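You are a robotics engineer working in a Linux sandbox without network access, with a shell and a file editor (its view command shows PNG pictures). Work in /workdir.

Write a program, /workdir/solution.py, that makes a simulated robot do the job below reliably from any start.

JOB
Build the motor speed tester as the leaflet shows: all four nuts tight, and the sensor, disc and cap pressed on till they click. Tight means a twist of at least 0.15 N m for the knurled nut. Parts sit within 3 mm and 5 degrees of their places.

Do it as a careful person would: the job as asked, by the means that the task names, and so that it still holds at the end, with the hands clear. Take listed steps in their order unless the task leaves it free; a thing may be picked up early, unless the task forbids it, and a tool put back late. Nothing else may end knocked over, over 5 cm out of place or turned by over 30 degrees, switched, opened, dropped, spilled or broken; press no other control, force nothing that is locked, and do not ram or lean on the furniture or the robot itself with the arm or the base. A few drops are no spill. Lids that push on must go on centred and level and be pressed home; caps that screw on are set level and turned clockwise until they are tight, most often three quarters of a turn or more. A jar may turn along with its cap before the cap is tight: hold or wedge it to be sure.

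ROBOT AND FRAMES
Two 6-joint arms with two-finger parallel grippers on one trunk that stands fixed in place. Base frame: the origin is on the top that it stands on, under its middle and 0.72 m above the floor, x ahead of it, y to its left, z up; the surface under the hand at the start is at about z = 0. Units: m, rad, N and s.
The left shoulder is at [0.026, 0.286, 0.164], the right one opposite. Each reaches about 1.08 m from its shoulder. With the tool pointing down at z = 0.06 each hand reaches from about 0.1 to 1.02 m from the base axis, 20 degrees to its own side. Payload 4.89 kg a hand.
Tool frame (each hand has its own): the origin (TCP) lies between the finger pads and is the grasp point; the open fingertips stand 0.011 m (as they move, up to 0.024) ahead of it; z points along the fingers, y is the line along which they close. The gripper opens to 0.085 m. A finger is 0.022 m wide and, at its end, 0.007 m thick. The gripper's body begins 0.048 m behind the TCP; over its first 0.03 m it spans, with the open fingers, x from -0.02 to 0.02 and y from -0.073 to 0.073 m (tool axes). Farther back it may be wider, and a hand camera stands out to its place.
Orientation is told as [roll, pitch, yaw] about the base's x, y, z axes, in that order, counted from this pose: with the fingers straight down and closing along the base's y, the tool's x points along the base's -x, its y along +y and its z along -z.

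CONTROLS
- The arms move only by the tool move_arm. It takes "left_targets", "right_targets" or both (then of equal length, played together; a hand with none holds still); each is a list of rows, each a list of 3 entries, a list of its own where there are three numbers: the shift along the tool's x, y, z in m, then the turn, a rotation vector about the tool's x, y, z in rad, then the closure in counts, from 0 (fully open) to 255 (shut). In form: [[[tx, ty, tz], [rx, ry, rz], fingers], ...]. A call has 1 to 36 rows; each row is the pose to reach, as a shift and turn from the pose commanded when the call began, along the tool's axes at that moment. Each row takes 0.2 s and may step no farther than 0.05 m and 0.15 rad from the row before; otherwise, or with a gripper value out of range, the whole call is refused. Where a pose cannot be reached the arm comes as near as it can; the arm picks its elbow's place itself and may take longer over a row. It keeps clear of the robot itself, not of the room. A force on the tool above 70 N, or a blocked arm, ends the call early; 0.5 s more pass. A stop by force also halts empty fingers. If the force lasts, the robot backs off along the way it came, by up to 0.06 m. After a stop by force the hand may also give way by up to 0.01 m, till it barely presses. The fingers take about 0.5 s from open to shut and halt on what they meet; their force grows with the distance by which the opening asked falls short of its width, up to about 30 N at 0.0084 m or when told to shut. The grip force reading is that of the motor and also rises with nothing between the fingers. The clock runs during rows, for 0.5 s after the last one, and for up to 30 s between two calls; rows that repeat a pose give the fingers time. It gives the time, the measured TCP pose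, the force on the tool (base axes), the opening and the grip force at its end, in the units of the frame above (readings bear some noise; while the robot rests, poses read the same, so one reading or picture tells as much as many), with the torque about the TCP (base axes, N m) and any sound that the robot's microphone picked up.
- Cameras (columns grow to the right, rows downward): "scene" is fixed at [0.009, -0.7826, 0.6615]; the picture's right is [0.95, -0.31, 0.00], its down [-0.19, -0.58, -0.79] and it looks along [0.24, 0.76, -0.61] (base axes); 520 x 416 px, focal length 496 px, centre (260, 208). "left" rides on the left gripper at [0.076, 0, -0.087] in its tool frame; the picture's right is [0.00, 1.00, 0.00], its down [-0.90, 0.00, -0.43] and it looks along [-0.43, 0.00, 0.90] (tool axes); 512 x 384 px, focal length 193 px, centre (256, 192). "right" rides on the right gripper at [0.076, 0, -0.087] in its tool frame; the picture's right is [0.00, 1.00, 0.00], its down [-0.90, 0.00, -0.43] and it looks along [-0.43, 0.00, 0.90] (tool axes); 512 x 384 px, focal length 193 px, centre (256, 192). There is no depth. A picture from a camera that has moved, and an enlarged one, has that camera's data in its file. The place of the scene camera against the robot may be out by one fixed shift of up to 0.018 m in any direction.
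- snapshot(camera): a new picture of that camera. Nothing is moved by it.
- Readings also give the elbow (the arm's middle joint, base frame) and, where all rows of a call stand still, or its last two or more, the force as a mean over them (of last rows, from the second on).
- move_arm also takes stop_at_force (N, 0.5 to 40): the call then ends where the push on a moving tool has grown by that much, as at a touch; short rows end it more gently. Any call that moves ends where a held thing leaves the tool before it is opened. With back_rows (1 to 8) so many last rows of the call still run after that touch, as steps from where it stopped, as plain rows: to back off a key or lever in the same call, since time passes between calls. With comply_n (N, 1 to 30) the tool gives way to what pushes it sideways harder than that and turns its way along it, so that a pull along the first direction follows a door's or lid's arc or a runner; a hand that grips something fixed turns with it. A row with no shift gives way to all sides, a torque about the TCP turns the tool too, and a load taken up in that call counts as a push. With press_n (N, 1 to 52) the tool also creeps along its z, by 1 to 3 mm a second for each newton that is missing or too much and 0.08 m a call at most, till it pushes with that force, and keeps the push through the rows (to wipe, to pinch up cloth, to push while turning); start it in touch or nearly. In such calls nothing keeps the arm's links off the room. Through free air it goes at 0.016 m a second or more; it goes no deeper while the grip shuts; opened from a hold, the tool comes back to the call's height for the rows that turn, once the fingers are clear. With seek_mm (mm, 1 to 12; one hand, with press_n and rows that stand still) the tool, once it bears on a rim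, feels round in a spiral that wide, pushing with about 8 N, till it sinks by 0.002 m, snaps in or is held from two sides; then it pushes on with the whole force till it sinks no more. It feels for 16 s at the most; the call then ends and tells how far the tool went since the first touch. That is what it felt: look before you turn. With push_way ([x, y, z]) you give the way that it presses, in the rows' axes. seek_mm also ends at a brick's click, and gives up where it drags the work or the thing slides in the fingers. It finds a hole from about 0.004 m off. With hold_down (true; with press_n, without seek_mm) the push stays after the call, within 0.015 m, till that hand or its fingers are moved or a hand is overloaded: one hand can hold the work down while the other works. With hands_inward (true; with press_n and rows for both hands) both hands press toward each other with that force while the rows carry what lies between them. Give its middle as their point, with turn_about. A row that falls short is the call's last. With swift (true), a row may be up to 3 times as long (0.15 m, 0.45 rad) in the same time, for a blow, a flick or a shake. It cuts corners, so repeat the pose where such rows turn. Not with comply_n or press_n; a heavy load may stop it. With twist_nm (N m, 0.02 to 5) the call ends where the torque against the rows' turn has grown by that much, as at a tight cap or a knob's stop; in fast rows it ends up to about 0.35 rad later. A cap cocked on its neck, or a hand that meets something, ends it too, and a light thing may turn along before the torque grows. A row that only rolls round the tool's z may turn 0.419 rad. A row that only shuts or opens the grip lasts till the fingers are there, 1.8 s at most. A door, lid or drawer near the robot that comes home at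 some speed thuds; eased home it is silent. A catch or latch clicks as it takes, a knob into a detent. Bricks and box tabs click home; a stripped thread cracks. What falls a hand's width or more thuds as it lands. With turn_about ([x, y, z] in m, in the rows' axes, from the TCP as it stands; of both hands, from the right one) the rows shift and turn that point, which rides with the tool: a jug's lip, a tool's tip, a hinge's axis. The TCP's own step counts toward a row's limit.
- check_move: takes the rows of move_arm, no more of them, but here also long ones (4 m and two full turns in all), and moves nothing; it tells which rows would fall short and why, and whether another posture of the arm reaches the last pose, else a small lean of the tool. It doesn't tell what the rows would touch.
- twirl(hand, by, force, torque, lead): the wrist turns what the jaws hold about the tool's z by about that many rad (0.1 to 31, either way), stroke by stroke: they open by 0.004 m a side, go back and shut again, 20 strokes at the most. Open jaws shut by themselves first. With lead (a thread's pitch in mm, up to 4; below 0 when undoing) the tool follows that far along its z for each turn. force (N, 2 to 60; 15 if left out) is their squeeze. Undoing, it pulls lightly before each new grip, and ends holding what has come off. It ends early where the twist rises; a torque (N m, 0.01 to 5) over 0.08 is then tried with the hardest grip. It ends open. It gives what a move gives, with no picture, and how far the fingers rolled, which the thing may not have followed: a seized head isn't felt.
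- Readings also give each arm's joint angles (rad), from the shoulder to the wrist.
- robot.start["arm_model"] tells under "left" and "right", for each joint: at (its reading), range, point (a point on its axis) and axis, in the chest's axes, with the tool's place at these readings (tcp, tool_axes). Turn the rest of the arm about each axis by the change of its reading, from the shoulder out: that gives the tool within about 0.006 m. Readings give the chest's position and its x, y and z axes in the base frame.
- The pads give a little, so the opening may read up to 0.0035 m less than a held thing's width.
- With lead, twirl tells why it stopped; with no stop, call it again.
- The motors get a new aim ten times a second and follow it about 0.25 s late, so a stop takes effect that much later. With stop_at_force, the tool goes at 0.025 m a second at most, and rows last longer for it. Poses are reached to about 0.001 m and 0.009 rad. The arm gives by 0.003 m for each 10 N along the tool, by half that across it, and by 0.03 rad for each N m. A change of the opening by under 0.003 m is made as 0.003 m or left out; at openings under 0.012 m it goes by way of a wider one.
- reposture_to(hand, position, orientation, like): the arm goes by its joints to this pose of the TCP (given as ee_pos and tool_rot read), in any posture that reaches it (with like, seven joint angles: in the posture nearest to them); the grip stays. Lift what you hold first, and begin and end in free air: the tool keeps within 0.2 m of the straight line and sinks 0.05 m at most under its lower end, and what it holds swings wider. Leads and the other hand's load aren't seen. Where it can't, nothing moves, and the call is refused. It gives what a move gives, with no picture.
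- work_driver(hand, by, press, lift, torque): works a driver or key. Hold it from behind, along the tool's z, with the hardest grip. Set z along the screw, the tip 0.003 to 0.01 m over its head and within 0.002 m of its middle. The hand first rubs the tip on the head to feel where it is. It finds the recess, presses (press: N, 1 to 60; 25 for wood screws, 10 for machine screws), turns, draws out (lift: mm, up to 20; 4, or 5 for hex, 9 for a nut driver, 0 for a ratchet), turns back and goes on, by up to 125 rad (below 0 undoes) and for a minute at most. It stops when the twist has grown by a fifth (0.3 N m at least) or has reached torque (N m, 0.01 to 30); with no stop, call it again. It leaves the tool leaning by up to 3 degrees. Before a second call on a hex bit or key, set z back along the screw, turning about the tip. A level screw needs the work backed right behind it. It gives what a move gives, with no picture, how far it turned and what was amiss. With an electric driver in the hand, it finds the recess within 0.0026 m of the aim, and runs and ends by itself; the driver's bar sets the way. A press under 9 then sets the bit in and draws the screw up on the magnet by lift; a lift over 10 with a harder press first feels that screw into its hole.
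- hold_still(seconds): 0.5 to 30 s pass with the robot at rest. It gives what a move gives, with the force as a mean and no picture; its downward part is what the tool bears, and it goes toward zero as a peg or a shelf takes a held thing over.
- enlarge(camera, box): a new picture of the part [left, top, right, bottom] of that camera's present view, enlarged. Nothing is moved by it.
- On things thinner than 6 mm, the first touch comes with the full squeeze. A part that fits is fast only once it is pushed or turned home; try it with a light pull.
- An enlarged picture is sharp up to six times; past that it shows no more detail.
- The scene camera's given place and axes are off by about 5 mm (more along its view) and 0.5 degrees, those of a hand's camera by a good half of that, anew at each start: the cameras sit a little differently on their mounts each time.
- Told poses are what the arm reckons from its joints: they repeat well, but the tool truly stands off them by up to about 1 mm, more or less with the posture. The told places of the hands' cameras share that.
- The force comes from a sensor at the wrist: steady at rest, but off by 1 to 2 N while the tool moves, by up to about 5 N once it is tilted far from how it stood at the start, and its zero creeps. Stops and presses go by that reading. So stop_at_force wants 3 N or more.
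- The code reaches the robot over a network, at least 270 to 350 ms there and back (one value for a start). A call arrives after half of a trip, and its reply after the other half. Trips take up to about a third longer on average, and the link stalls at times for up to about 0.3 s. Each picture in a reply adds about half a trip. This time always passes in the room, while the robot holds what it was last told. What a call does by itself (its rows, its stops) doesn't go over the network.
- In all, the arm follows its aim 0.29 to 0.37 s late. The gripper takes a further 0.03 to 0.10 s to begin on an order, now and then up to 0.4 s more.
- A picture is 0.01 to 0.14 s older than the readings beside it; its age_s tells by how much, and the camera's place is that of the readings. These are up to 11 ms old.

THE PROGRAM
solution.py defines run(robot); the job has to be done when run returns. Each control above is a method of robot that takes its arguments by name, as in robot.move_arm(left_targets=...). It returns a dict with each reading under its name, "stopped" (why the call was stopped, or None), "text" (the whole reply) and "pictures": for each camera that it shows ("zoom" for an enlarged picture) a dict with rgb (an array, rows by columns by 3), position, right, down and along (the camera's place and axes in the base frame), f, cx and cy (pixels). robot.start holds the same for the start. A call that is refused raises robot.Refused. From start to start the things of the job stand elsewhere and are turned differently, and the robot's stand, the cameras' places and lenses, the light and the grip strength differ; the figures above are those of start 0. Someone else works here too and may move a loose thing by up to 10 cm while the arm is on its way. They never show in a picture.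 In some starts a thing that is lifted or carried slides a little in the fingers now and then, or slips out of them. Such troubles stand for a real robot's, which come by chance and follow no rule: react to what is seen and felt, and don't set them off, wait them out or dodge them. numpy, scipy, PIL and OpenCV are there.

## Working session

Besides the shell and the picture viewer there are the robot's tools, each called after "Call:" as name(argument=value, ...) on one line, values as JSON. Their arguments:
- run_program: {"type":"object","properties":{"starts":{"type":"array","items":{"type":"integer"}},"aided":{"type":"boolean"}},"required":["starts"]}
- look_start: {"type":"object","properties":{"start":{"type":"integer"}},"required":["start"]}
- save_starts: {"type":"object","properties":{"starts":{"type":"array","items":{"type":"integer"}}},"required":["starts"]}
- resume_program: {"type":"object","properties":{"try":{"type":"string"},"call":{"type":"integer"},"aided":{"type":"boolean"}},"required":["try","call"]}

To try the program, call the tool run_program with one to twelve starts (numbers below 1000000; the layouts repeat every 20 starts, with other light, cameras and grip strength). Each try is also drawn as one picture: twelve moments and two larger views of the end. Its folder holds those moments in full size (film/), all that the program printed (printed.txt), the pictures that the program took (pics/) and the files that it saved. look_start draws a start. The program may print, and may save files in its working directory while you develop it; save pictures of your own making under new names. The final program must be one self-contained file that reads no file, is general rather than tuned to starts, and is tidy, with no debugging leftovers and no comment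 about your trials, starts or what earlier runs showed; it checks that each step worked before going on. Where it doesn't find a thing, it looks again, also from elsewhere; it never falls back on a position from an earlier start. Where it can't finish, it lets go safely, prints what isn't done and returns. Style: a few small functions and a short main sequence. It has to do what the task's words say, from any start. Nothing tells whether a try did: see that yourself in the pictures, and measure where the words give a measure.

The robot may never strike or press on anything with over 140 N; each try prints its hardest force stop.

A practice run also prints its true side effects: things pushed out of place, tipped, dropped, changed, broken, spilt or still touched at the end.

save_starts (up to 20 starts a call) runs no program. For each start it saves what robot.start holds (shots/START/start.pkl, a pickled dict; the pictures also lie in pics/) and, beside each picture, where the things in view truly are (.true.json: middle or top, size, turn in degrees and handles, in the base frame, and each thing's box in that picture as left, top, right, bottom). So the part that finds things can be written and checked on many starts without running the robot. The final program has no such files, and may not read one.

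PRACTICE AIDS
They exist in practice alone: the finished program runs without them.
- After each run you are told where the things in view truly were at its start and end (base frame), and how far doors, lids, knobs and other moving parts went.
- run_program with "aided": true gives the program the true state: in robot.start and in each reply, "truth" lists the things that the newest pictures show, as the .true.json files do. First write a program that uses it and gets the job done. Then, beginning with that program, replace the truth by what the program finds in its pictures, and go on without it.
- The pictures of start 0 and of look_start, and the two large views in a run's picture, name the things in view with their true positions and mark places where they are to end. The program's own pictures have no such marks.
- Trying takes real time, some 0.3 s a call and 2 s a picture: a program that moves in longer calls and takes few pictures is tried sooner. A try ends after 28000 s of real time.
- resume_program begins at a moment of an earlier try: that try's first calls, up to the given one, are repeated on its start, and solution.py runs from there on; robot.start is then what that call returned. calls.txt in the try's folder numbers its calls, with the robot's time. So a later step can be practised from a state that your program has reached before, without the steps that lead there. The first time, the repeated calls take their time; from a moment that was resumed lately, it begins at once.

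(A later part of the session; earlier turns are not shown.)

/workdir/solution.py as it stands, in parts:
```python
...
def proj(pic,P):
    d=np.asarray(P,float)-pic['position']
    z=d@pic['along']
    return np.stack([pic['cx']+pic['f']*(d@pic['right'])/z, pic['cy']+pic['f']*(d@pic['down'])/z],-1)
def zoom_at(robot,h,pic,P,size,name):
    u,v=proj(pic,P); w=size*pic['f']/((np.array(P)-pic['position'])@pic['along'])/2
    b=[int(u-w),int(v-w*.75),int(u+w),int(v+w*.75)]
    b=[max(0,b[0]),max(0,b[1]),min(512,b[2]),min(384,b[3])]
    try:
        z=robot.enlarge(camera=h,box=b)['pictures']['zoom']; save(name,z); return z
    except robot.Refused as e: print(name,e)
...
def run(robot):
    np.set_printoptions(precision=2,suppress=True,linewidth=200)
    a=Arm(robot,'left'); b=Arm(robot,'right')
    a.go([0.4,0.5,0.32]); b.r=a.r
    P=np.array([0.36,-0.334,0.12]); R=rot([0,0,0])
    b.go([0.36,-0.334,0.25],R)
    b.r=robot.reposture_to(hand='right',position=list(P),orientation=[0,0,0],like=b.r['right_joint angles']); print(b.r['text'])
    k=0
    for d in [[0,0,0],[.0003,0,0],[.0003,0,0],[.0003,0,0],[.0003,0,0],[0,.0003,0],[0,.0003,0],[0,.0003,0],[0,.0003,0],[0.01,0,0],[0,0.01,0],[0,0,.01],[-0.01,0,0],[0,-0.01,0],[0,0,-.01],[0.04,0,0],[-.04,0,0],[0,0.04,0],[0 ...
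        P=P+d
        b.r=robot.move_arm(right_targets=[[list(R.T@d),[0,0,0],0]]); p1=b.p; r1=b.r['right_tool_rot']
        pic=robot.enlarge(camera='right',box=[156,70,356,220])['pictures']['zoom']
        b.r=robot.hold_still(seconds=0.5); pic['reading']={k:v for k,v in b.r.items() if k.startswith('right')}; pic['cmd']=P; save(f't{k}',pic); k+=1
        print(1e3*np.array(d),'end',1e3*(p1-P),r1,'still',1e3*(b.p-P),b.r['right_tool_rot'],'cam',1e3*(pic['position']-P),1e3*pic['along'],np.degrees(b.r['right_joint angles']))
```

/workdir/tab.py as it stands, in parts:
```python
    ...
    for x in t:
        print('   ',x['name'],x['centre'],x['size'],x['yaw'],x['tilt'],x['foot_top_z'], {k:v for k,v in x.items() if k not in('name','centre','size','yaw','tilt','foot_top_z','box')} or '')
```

```bash
mkdir -p /workdir/src; cd /workdir; cat > src/a_geom.py <<'E'
"""Build the motor speed tester: posts, top plate, nuts, motor, sensor, disc and cap.

One arm does the work while the other stands aside. Every part is found by laying its known
outline over the hand camera's pictures, is measured again in the fingers, and is then set
down by feel. Poses are 4 x 4 matrices in the base frame. A part's origin is the middle of
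its foot; the hand's is the TCP, with z pointing up the fingers and y along their closing.
"""
import re
from dataclasses import dataclass, field
from itertools import product

import cv2
import numpy as np
from scipy.optimize import least_squares
from scipy.spatial.transform import Rotation

PI = np.pi


class Failed(Exception):
    """A step did not work."""


# ---------------------------------------------------------------- poses

def pose(x=0.0, y=0.0, z=0.0, yaw=0.0, pitch=0.0, roll=0.0):
    T = np.eye(4)
    T[:3, :3] = Rotation.from_euler("xyz", [roll, pitch, yaw]).as_matrix()
    T[:3, 3] = x, y, z
    return T


def nudge(step):
    """The pose made of a shift (first three) and a rotation vector (last three)."""
    T = np.eye(4)
    T[:3, :3] = cv2.Rodrigues(np.array(step[3:6], float))[0]
    T[:3, 3] = step[:3]
    return T


def step_to(A, B):
    """The shift and rotation vector from pose A to pose B, in the axes of A."""
    T = inv(A) @ B
    return np.r_[T[:3, 3], Rotation.from_matrix(T[:3, :3]).as_rotvec()]


def inv(T):
    return np.linalg.inv(T)


def moved(T, points):
    return np.asarray(points) @ T[:3, :3].T + T[:3, 3]


def raised(T, dz):
    return pose(z=dz) @ T


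def yaw_of(T):
    return np.arctan2(T[1, 0] - T[0, 1], T[0, 0] + T[1, 1])


def tilt_of(T):
    return np.arccos(min(1.0, T[2, 2]))


def wrap(angle, period=2 * PI):
    return (angle + period / 2) % period - period / 2


def apart(A, B):
    """The level distance between two poses."""
    return np.hypot(*(A[:2, 3] - B[:2, 3]))
E
cat > src/d_arm.py <<'E'


# ---------------------------------------------------------------- the arm

TRAVEL_Z = 0.29
FULL_OPENING = 0.085
TO_TOOL = np.array([-1, 1, -1, -1, 1, -1])


def tip_length(opening):
    """How far the fingertips stand ahead of the TCP."""
    return 0.057 * np.sqrt(1 - (opening / 0.114 - 0.104) ** 2) - 0.0329


class Arm:
    """One arm, moved to absolute poses of its hand."""

    def __init__(self, robot, side):
        self.robot, self.side = robot, side
        self.sign = 1 if side == "right" else -1
        self.shoulder = np.add(robot.start["chest position"],
                               robot.start["arm_model"][side]["point"][0])
        self.reply = robot.start
        self.aim = self.hand
        self.opening = FULL_OPENING

    def read(self, name):
        return self.reply[f"{self.side}_{name}"]

    @property
    def hand(self):
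        return pose(*self.read("ee_pos"), *self.read("tool_rot")[::-1])

    def posture(self, H):
        """The arm's heading, its wrist's roll and the line through its joints, or None."""
        wrist = moved(H, [0, 0, 0.242]) - self.shoulder
        if np.hypot(*wrist[:2]) < 0.15:
            return None
        heading = (np.arctan2(wrist[1], wrist[0])
                   - self.sign * np.arcsin(0.134 / np.hypot(*wrist[:2])))
        across = np.array([-np.sin(heading), np.cos(heading), 0])
        ahead = np.cross(across, H[:3, 2])
        ahead /= np.linalg.norm(ahead)
        roll = np.arctan2(-ahead @ H[:3, 1], ahead @ H[:3, 0])
        offset = 0.134 * self.sign * across
        fold = wrist - 0.1 * ahead - offset
        span = np.linalg.norm(fold)
        if not 0.16 < span < 0.8:
            return None
        bend = np.arccos((0.425 ** 2 + span ** 2 - 0.392 ** 2) / (2 * 0.425 * span))
        elbow = Rotation.from_rotvec(-bend * across).apply(fold) * 0.425 / span
        line = [0 * offset, offset, elbow + offset, elbow, fold, fold + offset, wrist]
        return heading, roll, self.shoulder + np.array(line)

    def route(self, A, B):
        """Poses from A to B: round the shoulder, and without passing the wrist's stop."""
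        def spell(H):
            x, y, z = H[:3, 3] - self.shoulder
            heading, roll, _ = self.posture(H) or (np.arctan2(y, x), 0, 0)
            yaw = heading + roll + wrap(yaw_of(H) - heading - roll)
            lean = Rotation.from_matrix((H @ pose(yaw=-yaw))[:3, :3]).as_rotvec()
            return np.r_[np.hypot(x, y), np.arctan2(y, x), z, yaw, lean]

        a, b = spell(A), spell(B)
        d = abs(b - a)
        length = np.linalg.norm([d[0], d[1] * max(a[0], b[0]), d[2]])
        count = int(max(length / 0.045, np.linalg.norm(d[3:]) / 0.135)) + 1
        path = []
        for radius, bearing, z, yaw, *lean in np.linspace(a, b, count + 1)[1:]:
            place = self.shoulder + [radius * np.cos(bearing), radius * np.sin(bearing), z]
            path.append(nudge([*place, *lean]) @ pose(yaw=yaw))
        return path

    def rows(self, path):
        closure = int(round(255 * (1 - self.opening / FULL_OPENING)))
        steps = [step_to(self.aim, H) * TO_TOOL for H in path]
        return {f"{self.side}_targets": [[list(s[:3]), list(s[3:]), closure] for s in steps]}

    def follow(self, path, **options):
        """Play a path; tell whether it ran to its end."""
        while path:
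            part, path = path[:20], path[20:]
            self.reply = self.robot.move_arm(**self.rows(part + part[-1:]), **options)
            miss = step_to(part[-1], self.hand)
            arrived = np.linalg.norm(miss[:3]) < 0.003 and np.linalg.norm(miss[3:]) < 0.03
            if self.reply["stopped"] or not arrived:
                self.aim = self.hand
                return False
            self.aim = part[-1] @ nudge(miss * 0.4)
        return True

    def straight(self, H, row=0.04, **options):
        step = step_to(self.aim, H)
        count = int(max(np.linalg.norm(step[:3]) / row, np.linalg.norm(step[3:]) / 0.135)) + 1
        path = [self.aim @ nudge(step * k / count) for k in range(1, count + 1)]
        return self.follow(path, **options)

    def travel(self, H, height=TRAVEL_Z):
        """Go to H by way of the given height."""
        top = max(height, H[2, 3])
        corners = [self.aim, raised(self.aim, max(0, top - self.aim[2, 3])),
                   raised(H, top - H[2, 3]), H]
        path = [P for A, B in zip(corners, corners[1:]) if abs(step_to(A, B)).max() > 1e-4
                for P in self.route(A, B)]
        if not self.follow(path):
            raise Failed(f"the arm did not get there: {self.reply['stopped']}")

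    def stand_aside(self):
        bearing = -1.4 * self.sign
        x, y = self.shoulder[:2] + 0.6 * np.array([np.cos(bearing), np.sin(bearing)])
        self.travel(pose(x, y, 0.35, bearing))
E
cat > main.py <<'E'


import pickle
def proj(pic,P):
    d=np.asarray(P,float)-pic['position']
    z=d@pic['along']
    return np.stack([pic['cx']+pic['f']*(d@pic['right'])/z, pic['cy']+pic['f']*(d@pic['down'])/z],-1)
def find_mat(pic):
    x,y=np.meshgrid(np.arange(0.05,0.7,.01),np.arange(-1.2,1.2,.01),indexing='ij'); P=np.stack([x,y,0*x],-1)
    uv=proj(pic,P).astype(np.float32); f=cv2.remap(pic['rgb'],uv[...,0],uv[...,1],1).astype(float)
    f[(P-pic['position'])@pic['along']<0]=0
    b=(f[...,2]-np.maximum(f[...,0],0.7*f[...,1]))/(f[...,2]+f[...,0]+10)
    m=(b>0.72*np.percentile(b,97))&(f[...,2]<200)
    s=np.convolve(m.sum(0),np.ones(54),'same'); return y[0][s>=0.97*s.max()].mean()
def run(robot):
    yc=find_mat(robot.start['pictures']['scene']); print('mat',yc)
    side='left' if yc>0 else 'right'
    Arm(robot,'right' if yc>0 else 'left').stand_aside()
    a=Arm(robot,side); D={'survey':[],'looks':[],'yc':yc,'side':side}; T=list(robot.start['truth'])
    def merge(r):
        for t in r['truth']:
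            if not any(u['name']==t['name'] and np.linalg.norm(np.subtract(u['centre'],t['centre']))<0.01 for u in T): T.append(t)
    CAM=pose(-0.076,0,0.087)
    for x,dy in [(0.46,-.29),(0.46,0),(0.46,.29),(0.24,.29),(0.24,0),(0.24,-.29)]:
        H=pose(x,yc+dy,0.38,0,0.18)@inv(CAM)
        a.travel(H); r=robot.snapshot(camera=side); merge(r); D['survey'].append(r['pictures'][side])
    done=False
    sizes={'steel base':0.3,'top plate':0.25,'square post':0.11,'test motor':0.09,'speed sensor':0.06,'striped disc':0.13,'shaft cap':0.06,'knurled nut':0.06}
    todo=[t for t in T if t['name'] in sizes]
    posts=[t for t in todo if t['name']=='square post']; pc=np.mean([t['centre'] for t in posts],0)
    todo=[t for t in todo if t['name']!='square post']+[dict(posts[0],centre=list(pc))]
    todo.sort(key=lambda t:t['centre'][1])
    for t in todo:
        P=np.array(t['centre']); P[2]=t['foot_top_z'][1] if t['name']!='steel base' else 0.08
        d=P-a.shoulder; yaw=np.arctan2(d[1],d[0]); r=np.hypot(*d[:2])
        if t['name'] in('steel base','top plate'): yaw+=wrap(np.radians(t['yaw'])+PI/2-yaw,PI)
        back=0.03; 
        H=pose(P[0],P[1],0.27 if P[0]<0.55 else 0.3,yaw)@pose(0.076-back)
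        e=H[:2,3]-a.shoulder[:2]; H[:2,3]=a.shoulder[:2]+e*max(1,0.24/np.hypot(*e))
        try: a.travel(H)
        except Failed as e: print(t['name'],e,a.reply['text']); continue
        pic=robot.snapshot(camera=side)['pictures'][side]
        u,v=proj(pic,P); w=max(43,sizes[t['name']]*193/((P-pic['position'])@pic['along'])/2)
        box=[int(max(0,u-w)),int(max(0,v-w*.75)),int(min(512,u+w)),int(min(384,v+w*.75))]
        z=robot.enlarge(camera=side,box=box)['pictures']['zoom']
        D['looks'].append((t,pic,z))
        print(t['name'],np.round(a.posture(a.hand)[:2],3),a.read('joint angles'),a.read('elbow'),np.round(a.posture(a.hand)[2][3],3))
    D['truth']=T
    pickle.dump(D,open('data.pkl','wb'))
E
cat src/a_geom.py src/d_arm.py main.py > solution.py; python3 - <<'E'
import pickle,json
from solution import *
for s in range(40):
    d=pickle.load(open(f'shots/{s}/start.pkl','rb')); print(round(find_mat(d['pictures']['scene']),2),end=' ')
E
```

```text
-0.08 0.5 -0.1 -0.2 -0.09 0.51 0.54 -0.08 -0.08 -0.09 0.51 -0.09 0.48 -0.08 0.51 -0.09 -0.09 -0.09 -0.07 0.59 -0.09 0.48 -0.1 -0.17 -0.08 0.48 0.61 -0.08 -0.12 -0.09 0.51 -0.08 0.51 -0.08 0.47 -0.11 -0.1 -0.08 -0.08 0.6 
```

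```bash
cd /workdir; ls; cat src/a_geom.py src/d_arm.py main.py
```

```text
ba.py
cal27.pkl
cal7.pkl
grid.py
lib0.py
main.py
mont.py
ortho0.py
pics
runs
shots
side.py
solution.py
src
start0
tab.py
"""Build the motor speed tester: posts, top plate, nuts, motor, sensor, disc and cap.

One arm does the work while the other stands aside. Every part is found by laying its known
outline over the hand camera's pictures, is measured again in the fingers, and is then set
down by feel. Poses are 4 x 4 matrices in the base frame. A part's origin is the middle of
its foot; the hand's is the TCP, with z pointing up the fingers and y along their closing.
"""
import re
from dataclasses import dataclass, field
from itertools import product

import cv2
import numpy as np
from scipy.optimize import least_squares
from scipy.spatial.transform import Rotation

PI = np.pi


class Failed(Exception):
    """A step did not work."""


# ---------------------------------------------------------------- poses

def pose(x=0.0, y=0.0, z=0.0, yaw=0.0, pitch=0.0, roll=0.0):
    T = np.eye(4)
    T[:3, :3] = Rotation.from_euler("xyz", [roll, pitch, yaw]).as_matrix()
    T[:3, 3] = x, y, z
    return T


def nudge(step):
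    """The pose made of a shift (first three) and a rotation vector (last three)."""
    T = np.eye(4)
    T[:3, :3] = cv2.Rodrigues(np.array(step[3:6], float))[0]
    T[:3, 3] = step[:3]
    return T


def step_to(A, B):
    """The shift and rotation vector from pose A to pose B, in the axes of A."""
    T = inv(A) @ B
    return np.r_[T[:3, 3], Rotation.from_matrix(T[:3, :3]).as_rotvec()]


def inv(T):
    return np.linalg.inv(T)


def moved(T, points):
    return np.asarray(points) @ T[:3, :3].T + T[:3, 3]


def raised(T, dz):
    return pose(z=dz) @ T


def yaw_of(T):
    return np.arctan2(T[1, 0] - T[0, 1], T[0, 0] + T[1, 1])


def tilt_of(T):
    return np.arccos(min(1.0, T[2, 2]))


def wrap(angle, period=2 * PI):
    return (angle + period / 2) % period - period / 2


def apart(A, B):
    """The level distance between two poses."""
    return np.hypot(*(A[:2, 3] - B[:2, 3]))


# ---------------------------------------------------------------- the arm

TRAVEL_Z = 0.29
FULL_OPENING = 0.085
TO_TOOL = np.array([-1, 1, -1, -1, 1, -1])


def tip_length(opening):
    """How far the fingertips stand ahead of the TCP."""
    return 0.057 * np.sqrt(1 - (opening / 0.114 - 0.104) ** 2) - 0.0329


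class Arm:
    """One arm, moved to absolute poses of its hand."""

    def __init__(self, robot, side):
        self.robot, self.side = robot, side
        self.sign = 1 if side == "right" else -1
        self.shoulder = np.add(robot.start["chest position"],
                               robot.start["arm_model"][side]["point"][0])
        self.reply = robot.start
        self.aim = self.hand
        self.opening = FULL_OPENING

    def read(self, name):
        return self.reply[f"{self.side}_{name}"]

    @property
    def hand(self):
        return pose(*self.read("ee_pos"), *self.read("tool_rot")[::-1])

    def posture(self, H):
        """The arm's heading, its wrist's roll and the line through its joints, or None."""
        wrist = moved(H, [0, 0, 0.242]) - self.shoulder
        if np.hypot(*wrist[:2]) < 0.15:
            return None
        heading = (np.arctan2(wrist[1], wrist[0])
                   - self.sign * np.arcsin(0.134 / np.hypot(*wrist[:2])))
        across = np.array([-np.sin(heading), np.cos(heading), 0])
        ahead = np.cross(across, H[:3, 2])
        ahead /= np.linalg.norm(ahead)
        roll = np.arctan2(-ahead @ H[:3, 1], ahead @ H[:3, 0])
        offset = 0.134 * self.sign * across
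        fold = wrist - 0.1 * ahead - offset
        span = np.linalg.norm(fold)
        if not 0.16 < span < 0.8:
            return None
        bend = np.arccos((0.425 ** 2 + span ** 2 - 0.392 ** 2) / (2 * 0.425 * span))
        elbow = Rotation.from_rotvec(-bend * across).apply(fold) * 0.425 / span
        line = [0 * offset, offset, elbow + offset, elbow, fold, fold + offset, wrist]
        return heading, roll, self.shoulder + np.array(line)

    def route(self, A, B):
        """Poses from A to B: round the shoulder, and without passing the wrist's stop."""
        def spell(H):
            x, y, z = H[:3, 3] - self.shoulder
            heading, roll, _ = self.posture(H) or (np.arctan2(y, x), 0, 0)
            yaw = heading + roll + wrap(yaw_of(H) - heading - roll)
            lean = Rotation.from_matrix((H @ pose(yaw=-yaw))[:3, :3]).as_rotvec()
            return np.r_[np.hypot(x, y), np.arctan2(y, x), z, yaw, lean]

        a, b = spell(A), spell(B)
        d = abs(b - a)
        length = np.linalg.norm([d[0], d[1] * max(a[0], b[0]), d[2]])
        count = int(max(length / 0.045, np.linalg.norm(d[3:]) / 0.135)) + 1
        path = []
        for radius, bearing, z, yaw, *lean in np.linspace(a, b, count + 1)[1:]:
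            place = self.shoulder + [radius * np.cos(bearing), radius * np.sin(bearing), z]
            path.append(nudge([*place, *lean]) @ pose(yaw=yaw))
        return path

    def rows(self, path):
        closure = int(round(255 * (1 - self.opening / FULL_OPENING)))
        steps = [step_to(self.aim, H) * TO_TOOL for H in path]
        return {f"{self.side}_targets": [[list(s[:3]), list(s[3:]), closure] for s in steps]}

    def follow(self, path, **options):
        """Play a path; tell whether it ran to its end."""
        while path:
            part, path = path[:20], path[20:]
            self.reply = self.robot.move_arm(**self.rows(part + part[-1:]), **options)
            miss = step_to(part[-1], self.hand)
            arrived = np.linalg.norm(miss[:3]) < 0.003 and np.linalg.norm(miss[3:]) < 0.03
            if self.reply["stopped"] or not arrived:
                self.aim = self.hand
                return False
            self.aim = part[-1] @ nudge(miss * 0.4)
        return True

    def straight(self, H, row=0.04, **options):
        step = step_to(self.aim, H)
        count = int(max(np.linalg.norm(step[:3]) / row, np.linalg.norm(step[3:]) / 0.135)) + 1
        path = [self.aim @ nudge(step * k / count) for k in range(1, count + 1)]
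        return self.follow(path, **options)

    def travel(self, H, height=TRAVEL_Z):
        """Go to H by way of the given height."""
        top = max(height, H[2, 3])
        corners = [self.aim, raised(self.aim, max(0, top - self.aim[2, 3])),
                   raised(H, top - H[2, 3]), H]
        path = [P for A, B in zip(corners, corners[1:]) if abs(step_to(A, B)).max() > 1e-4
                for P in self.route(A, B)]
        if not self.follow(path):
            raise Failed(f"the arm did not get there: {self.reply['stopped']}")

    def stand_aside(self):
        bearing = -1.4 * self.sign
        x, y = self.shoulder[:2] + 0.6 * np.array([np.cos(bearing), np.sin(bearing)])
        self.travel(pose(x, y, 0.35, bearing))


import pickle
def proj(pic,P):
    d=np.asarray(P,float)-pic['position']
    z=d@pic['along']
    return np.stack([pic['cx']+pic['f']*(d@pic['right'])/z, pic['cy']+pic['f']*(d@pic['down'])/z],-1)
def find_mat(pic):
    x,y=np.meshgrid(np.arange(0.05,0.7,.01),np.arange(-1.2,1.2,.01),indexing='ij'); P=np.stack([x,y,0*x],-1)
    uv=proj(pic,P).astype(np.float32); f=cv2.remap(pic['rgb'],uv[...,0],uv[...,1],1).astype(float)
    f[(P-pic['position'])@pic['along']<0]=0
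    b=(f[...,2]-np.maximum(f[...,0],0.7*f[...,1]))/(f[...,2]+f[...,0]+10)
    m=(b>0.72*np.percentile(b,97))&(f[...,2]<200)
    s=np.convolve(m.sum(0),np.ones(54),'same'); return y[0][s>=0.97*s.max()].mean()
def run(robot):
    yc=find_mat(robot.start['pictures']['scene']); print('mat',yc)
    side='left' if yc>0 else 'right'
    Arm(robot,'right' if yc>0 else 'left').stand_aside()
    a=Arm(robot,side); D={'survey':[],'looks':[],'yc':yc,'side':side}; T=list(robot.start['truth'])
    def merge(r):
        for t in r['truth']:
            if not any(u['name']==t['name'] and np.linalg.norm(np.subtract(u['centre'],t['centre']))<0.01 for u in T): T.append(t)
    CAM=pose(-0.076,0,0.087)
    for x,dy in [(0.46,-.29),(0.46,0),(0.46,.29),(0.24,.29),(0.24,0),(0.24,-.29)]:
        H=pose(x,yc+dy,0.38,0,0.18)@inv(CAM)
        a.travel(H); r=robot.snapshot(camera=side); merge(r); D['survey'].append(r['pictures'][side])
    done=False
    sizes={'steel base':0.3,'top plate':0.25,'square post':0.11,'test motor':0.09,'speed sensor':0.06,'striped disc':0.13,'shaft cap':0.06,'knurled nut':0.06}
    todo=[t for t in T if t['name'] in sizes]
    posts=[t for t in todo if t['name']=='square post']; pc=np.mean([t['centre'] for t in posts],0)
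    todo=[t for t in todo if t['name']!='square post']+[dict(posts[0],centre=list(pc))]
    todo.sort(key=lambda t:t['centre'][1])
    for t in todo:
        P=np.array(t['centre']); P[2]=t['foot_top_z'][1] if t['name']!='steel base' else 0.08
        d=P-a.shoulder; yaw=np.arctan2(d[1],d[0]); r=np.hypot(*d[:2])
        if t['name'] in('steel base','top plate'): yaw+=wrap(np.radians(t['yaw'])+PI/2-yaw,PI)
        back=0.03; 
        H=pose(P[0],P[1],0.27 if P[0]<0.55 else 0.3,yaw)@pose(0.076-back)
        e=H[:2,3]-a.shoulder[:2]; H[:2,3]=a.shoulder[:2]+e*max(1,0.24/np.hypot(*e))
        try: a.travel(H)
        except Failed as e: print(t['name'],e,a.reply['text']); continue
        pic=robot.snapshot(camera=side)['pictures'][side]
        u,v=proj(pic,P); w=max(43,sizes[t['name']]*193/((P-pic['position'])@pic['along'])/2)
        box=[int(max(0,u-w)),int(max(0,v-w*.75)),int(min(512,u+w)),int(min(384,v+w*.75))]
        z=robot.enlarge(camera=side,box=box)['pictures']['zoom']
        D['looks'].append((t,pic,z))
        print(t['name'],np.round(a.posture(a.hand)[:2],3),a.read('joint angles'),a.read('elbow'),np.round(a.posture(a.hand)[2][3],3))
    D['truth']=T
    pickle.dump(D,open('data.pkl','wb'))
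```

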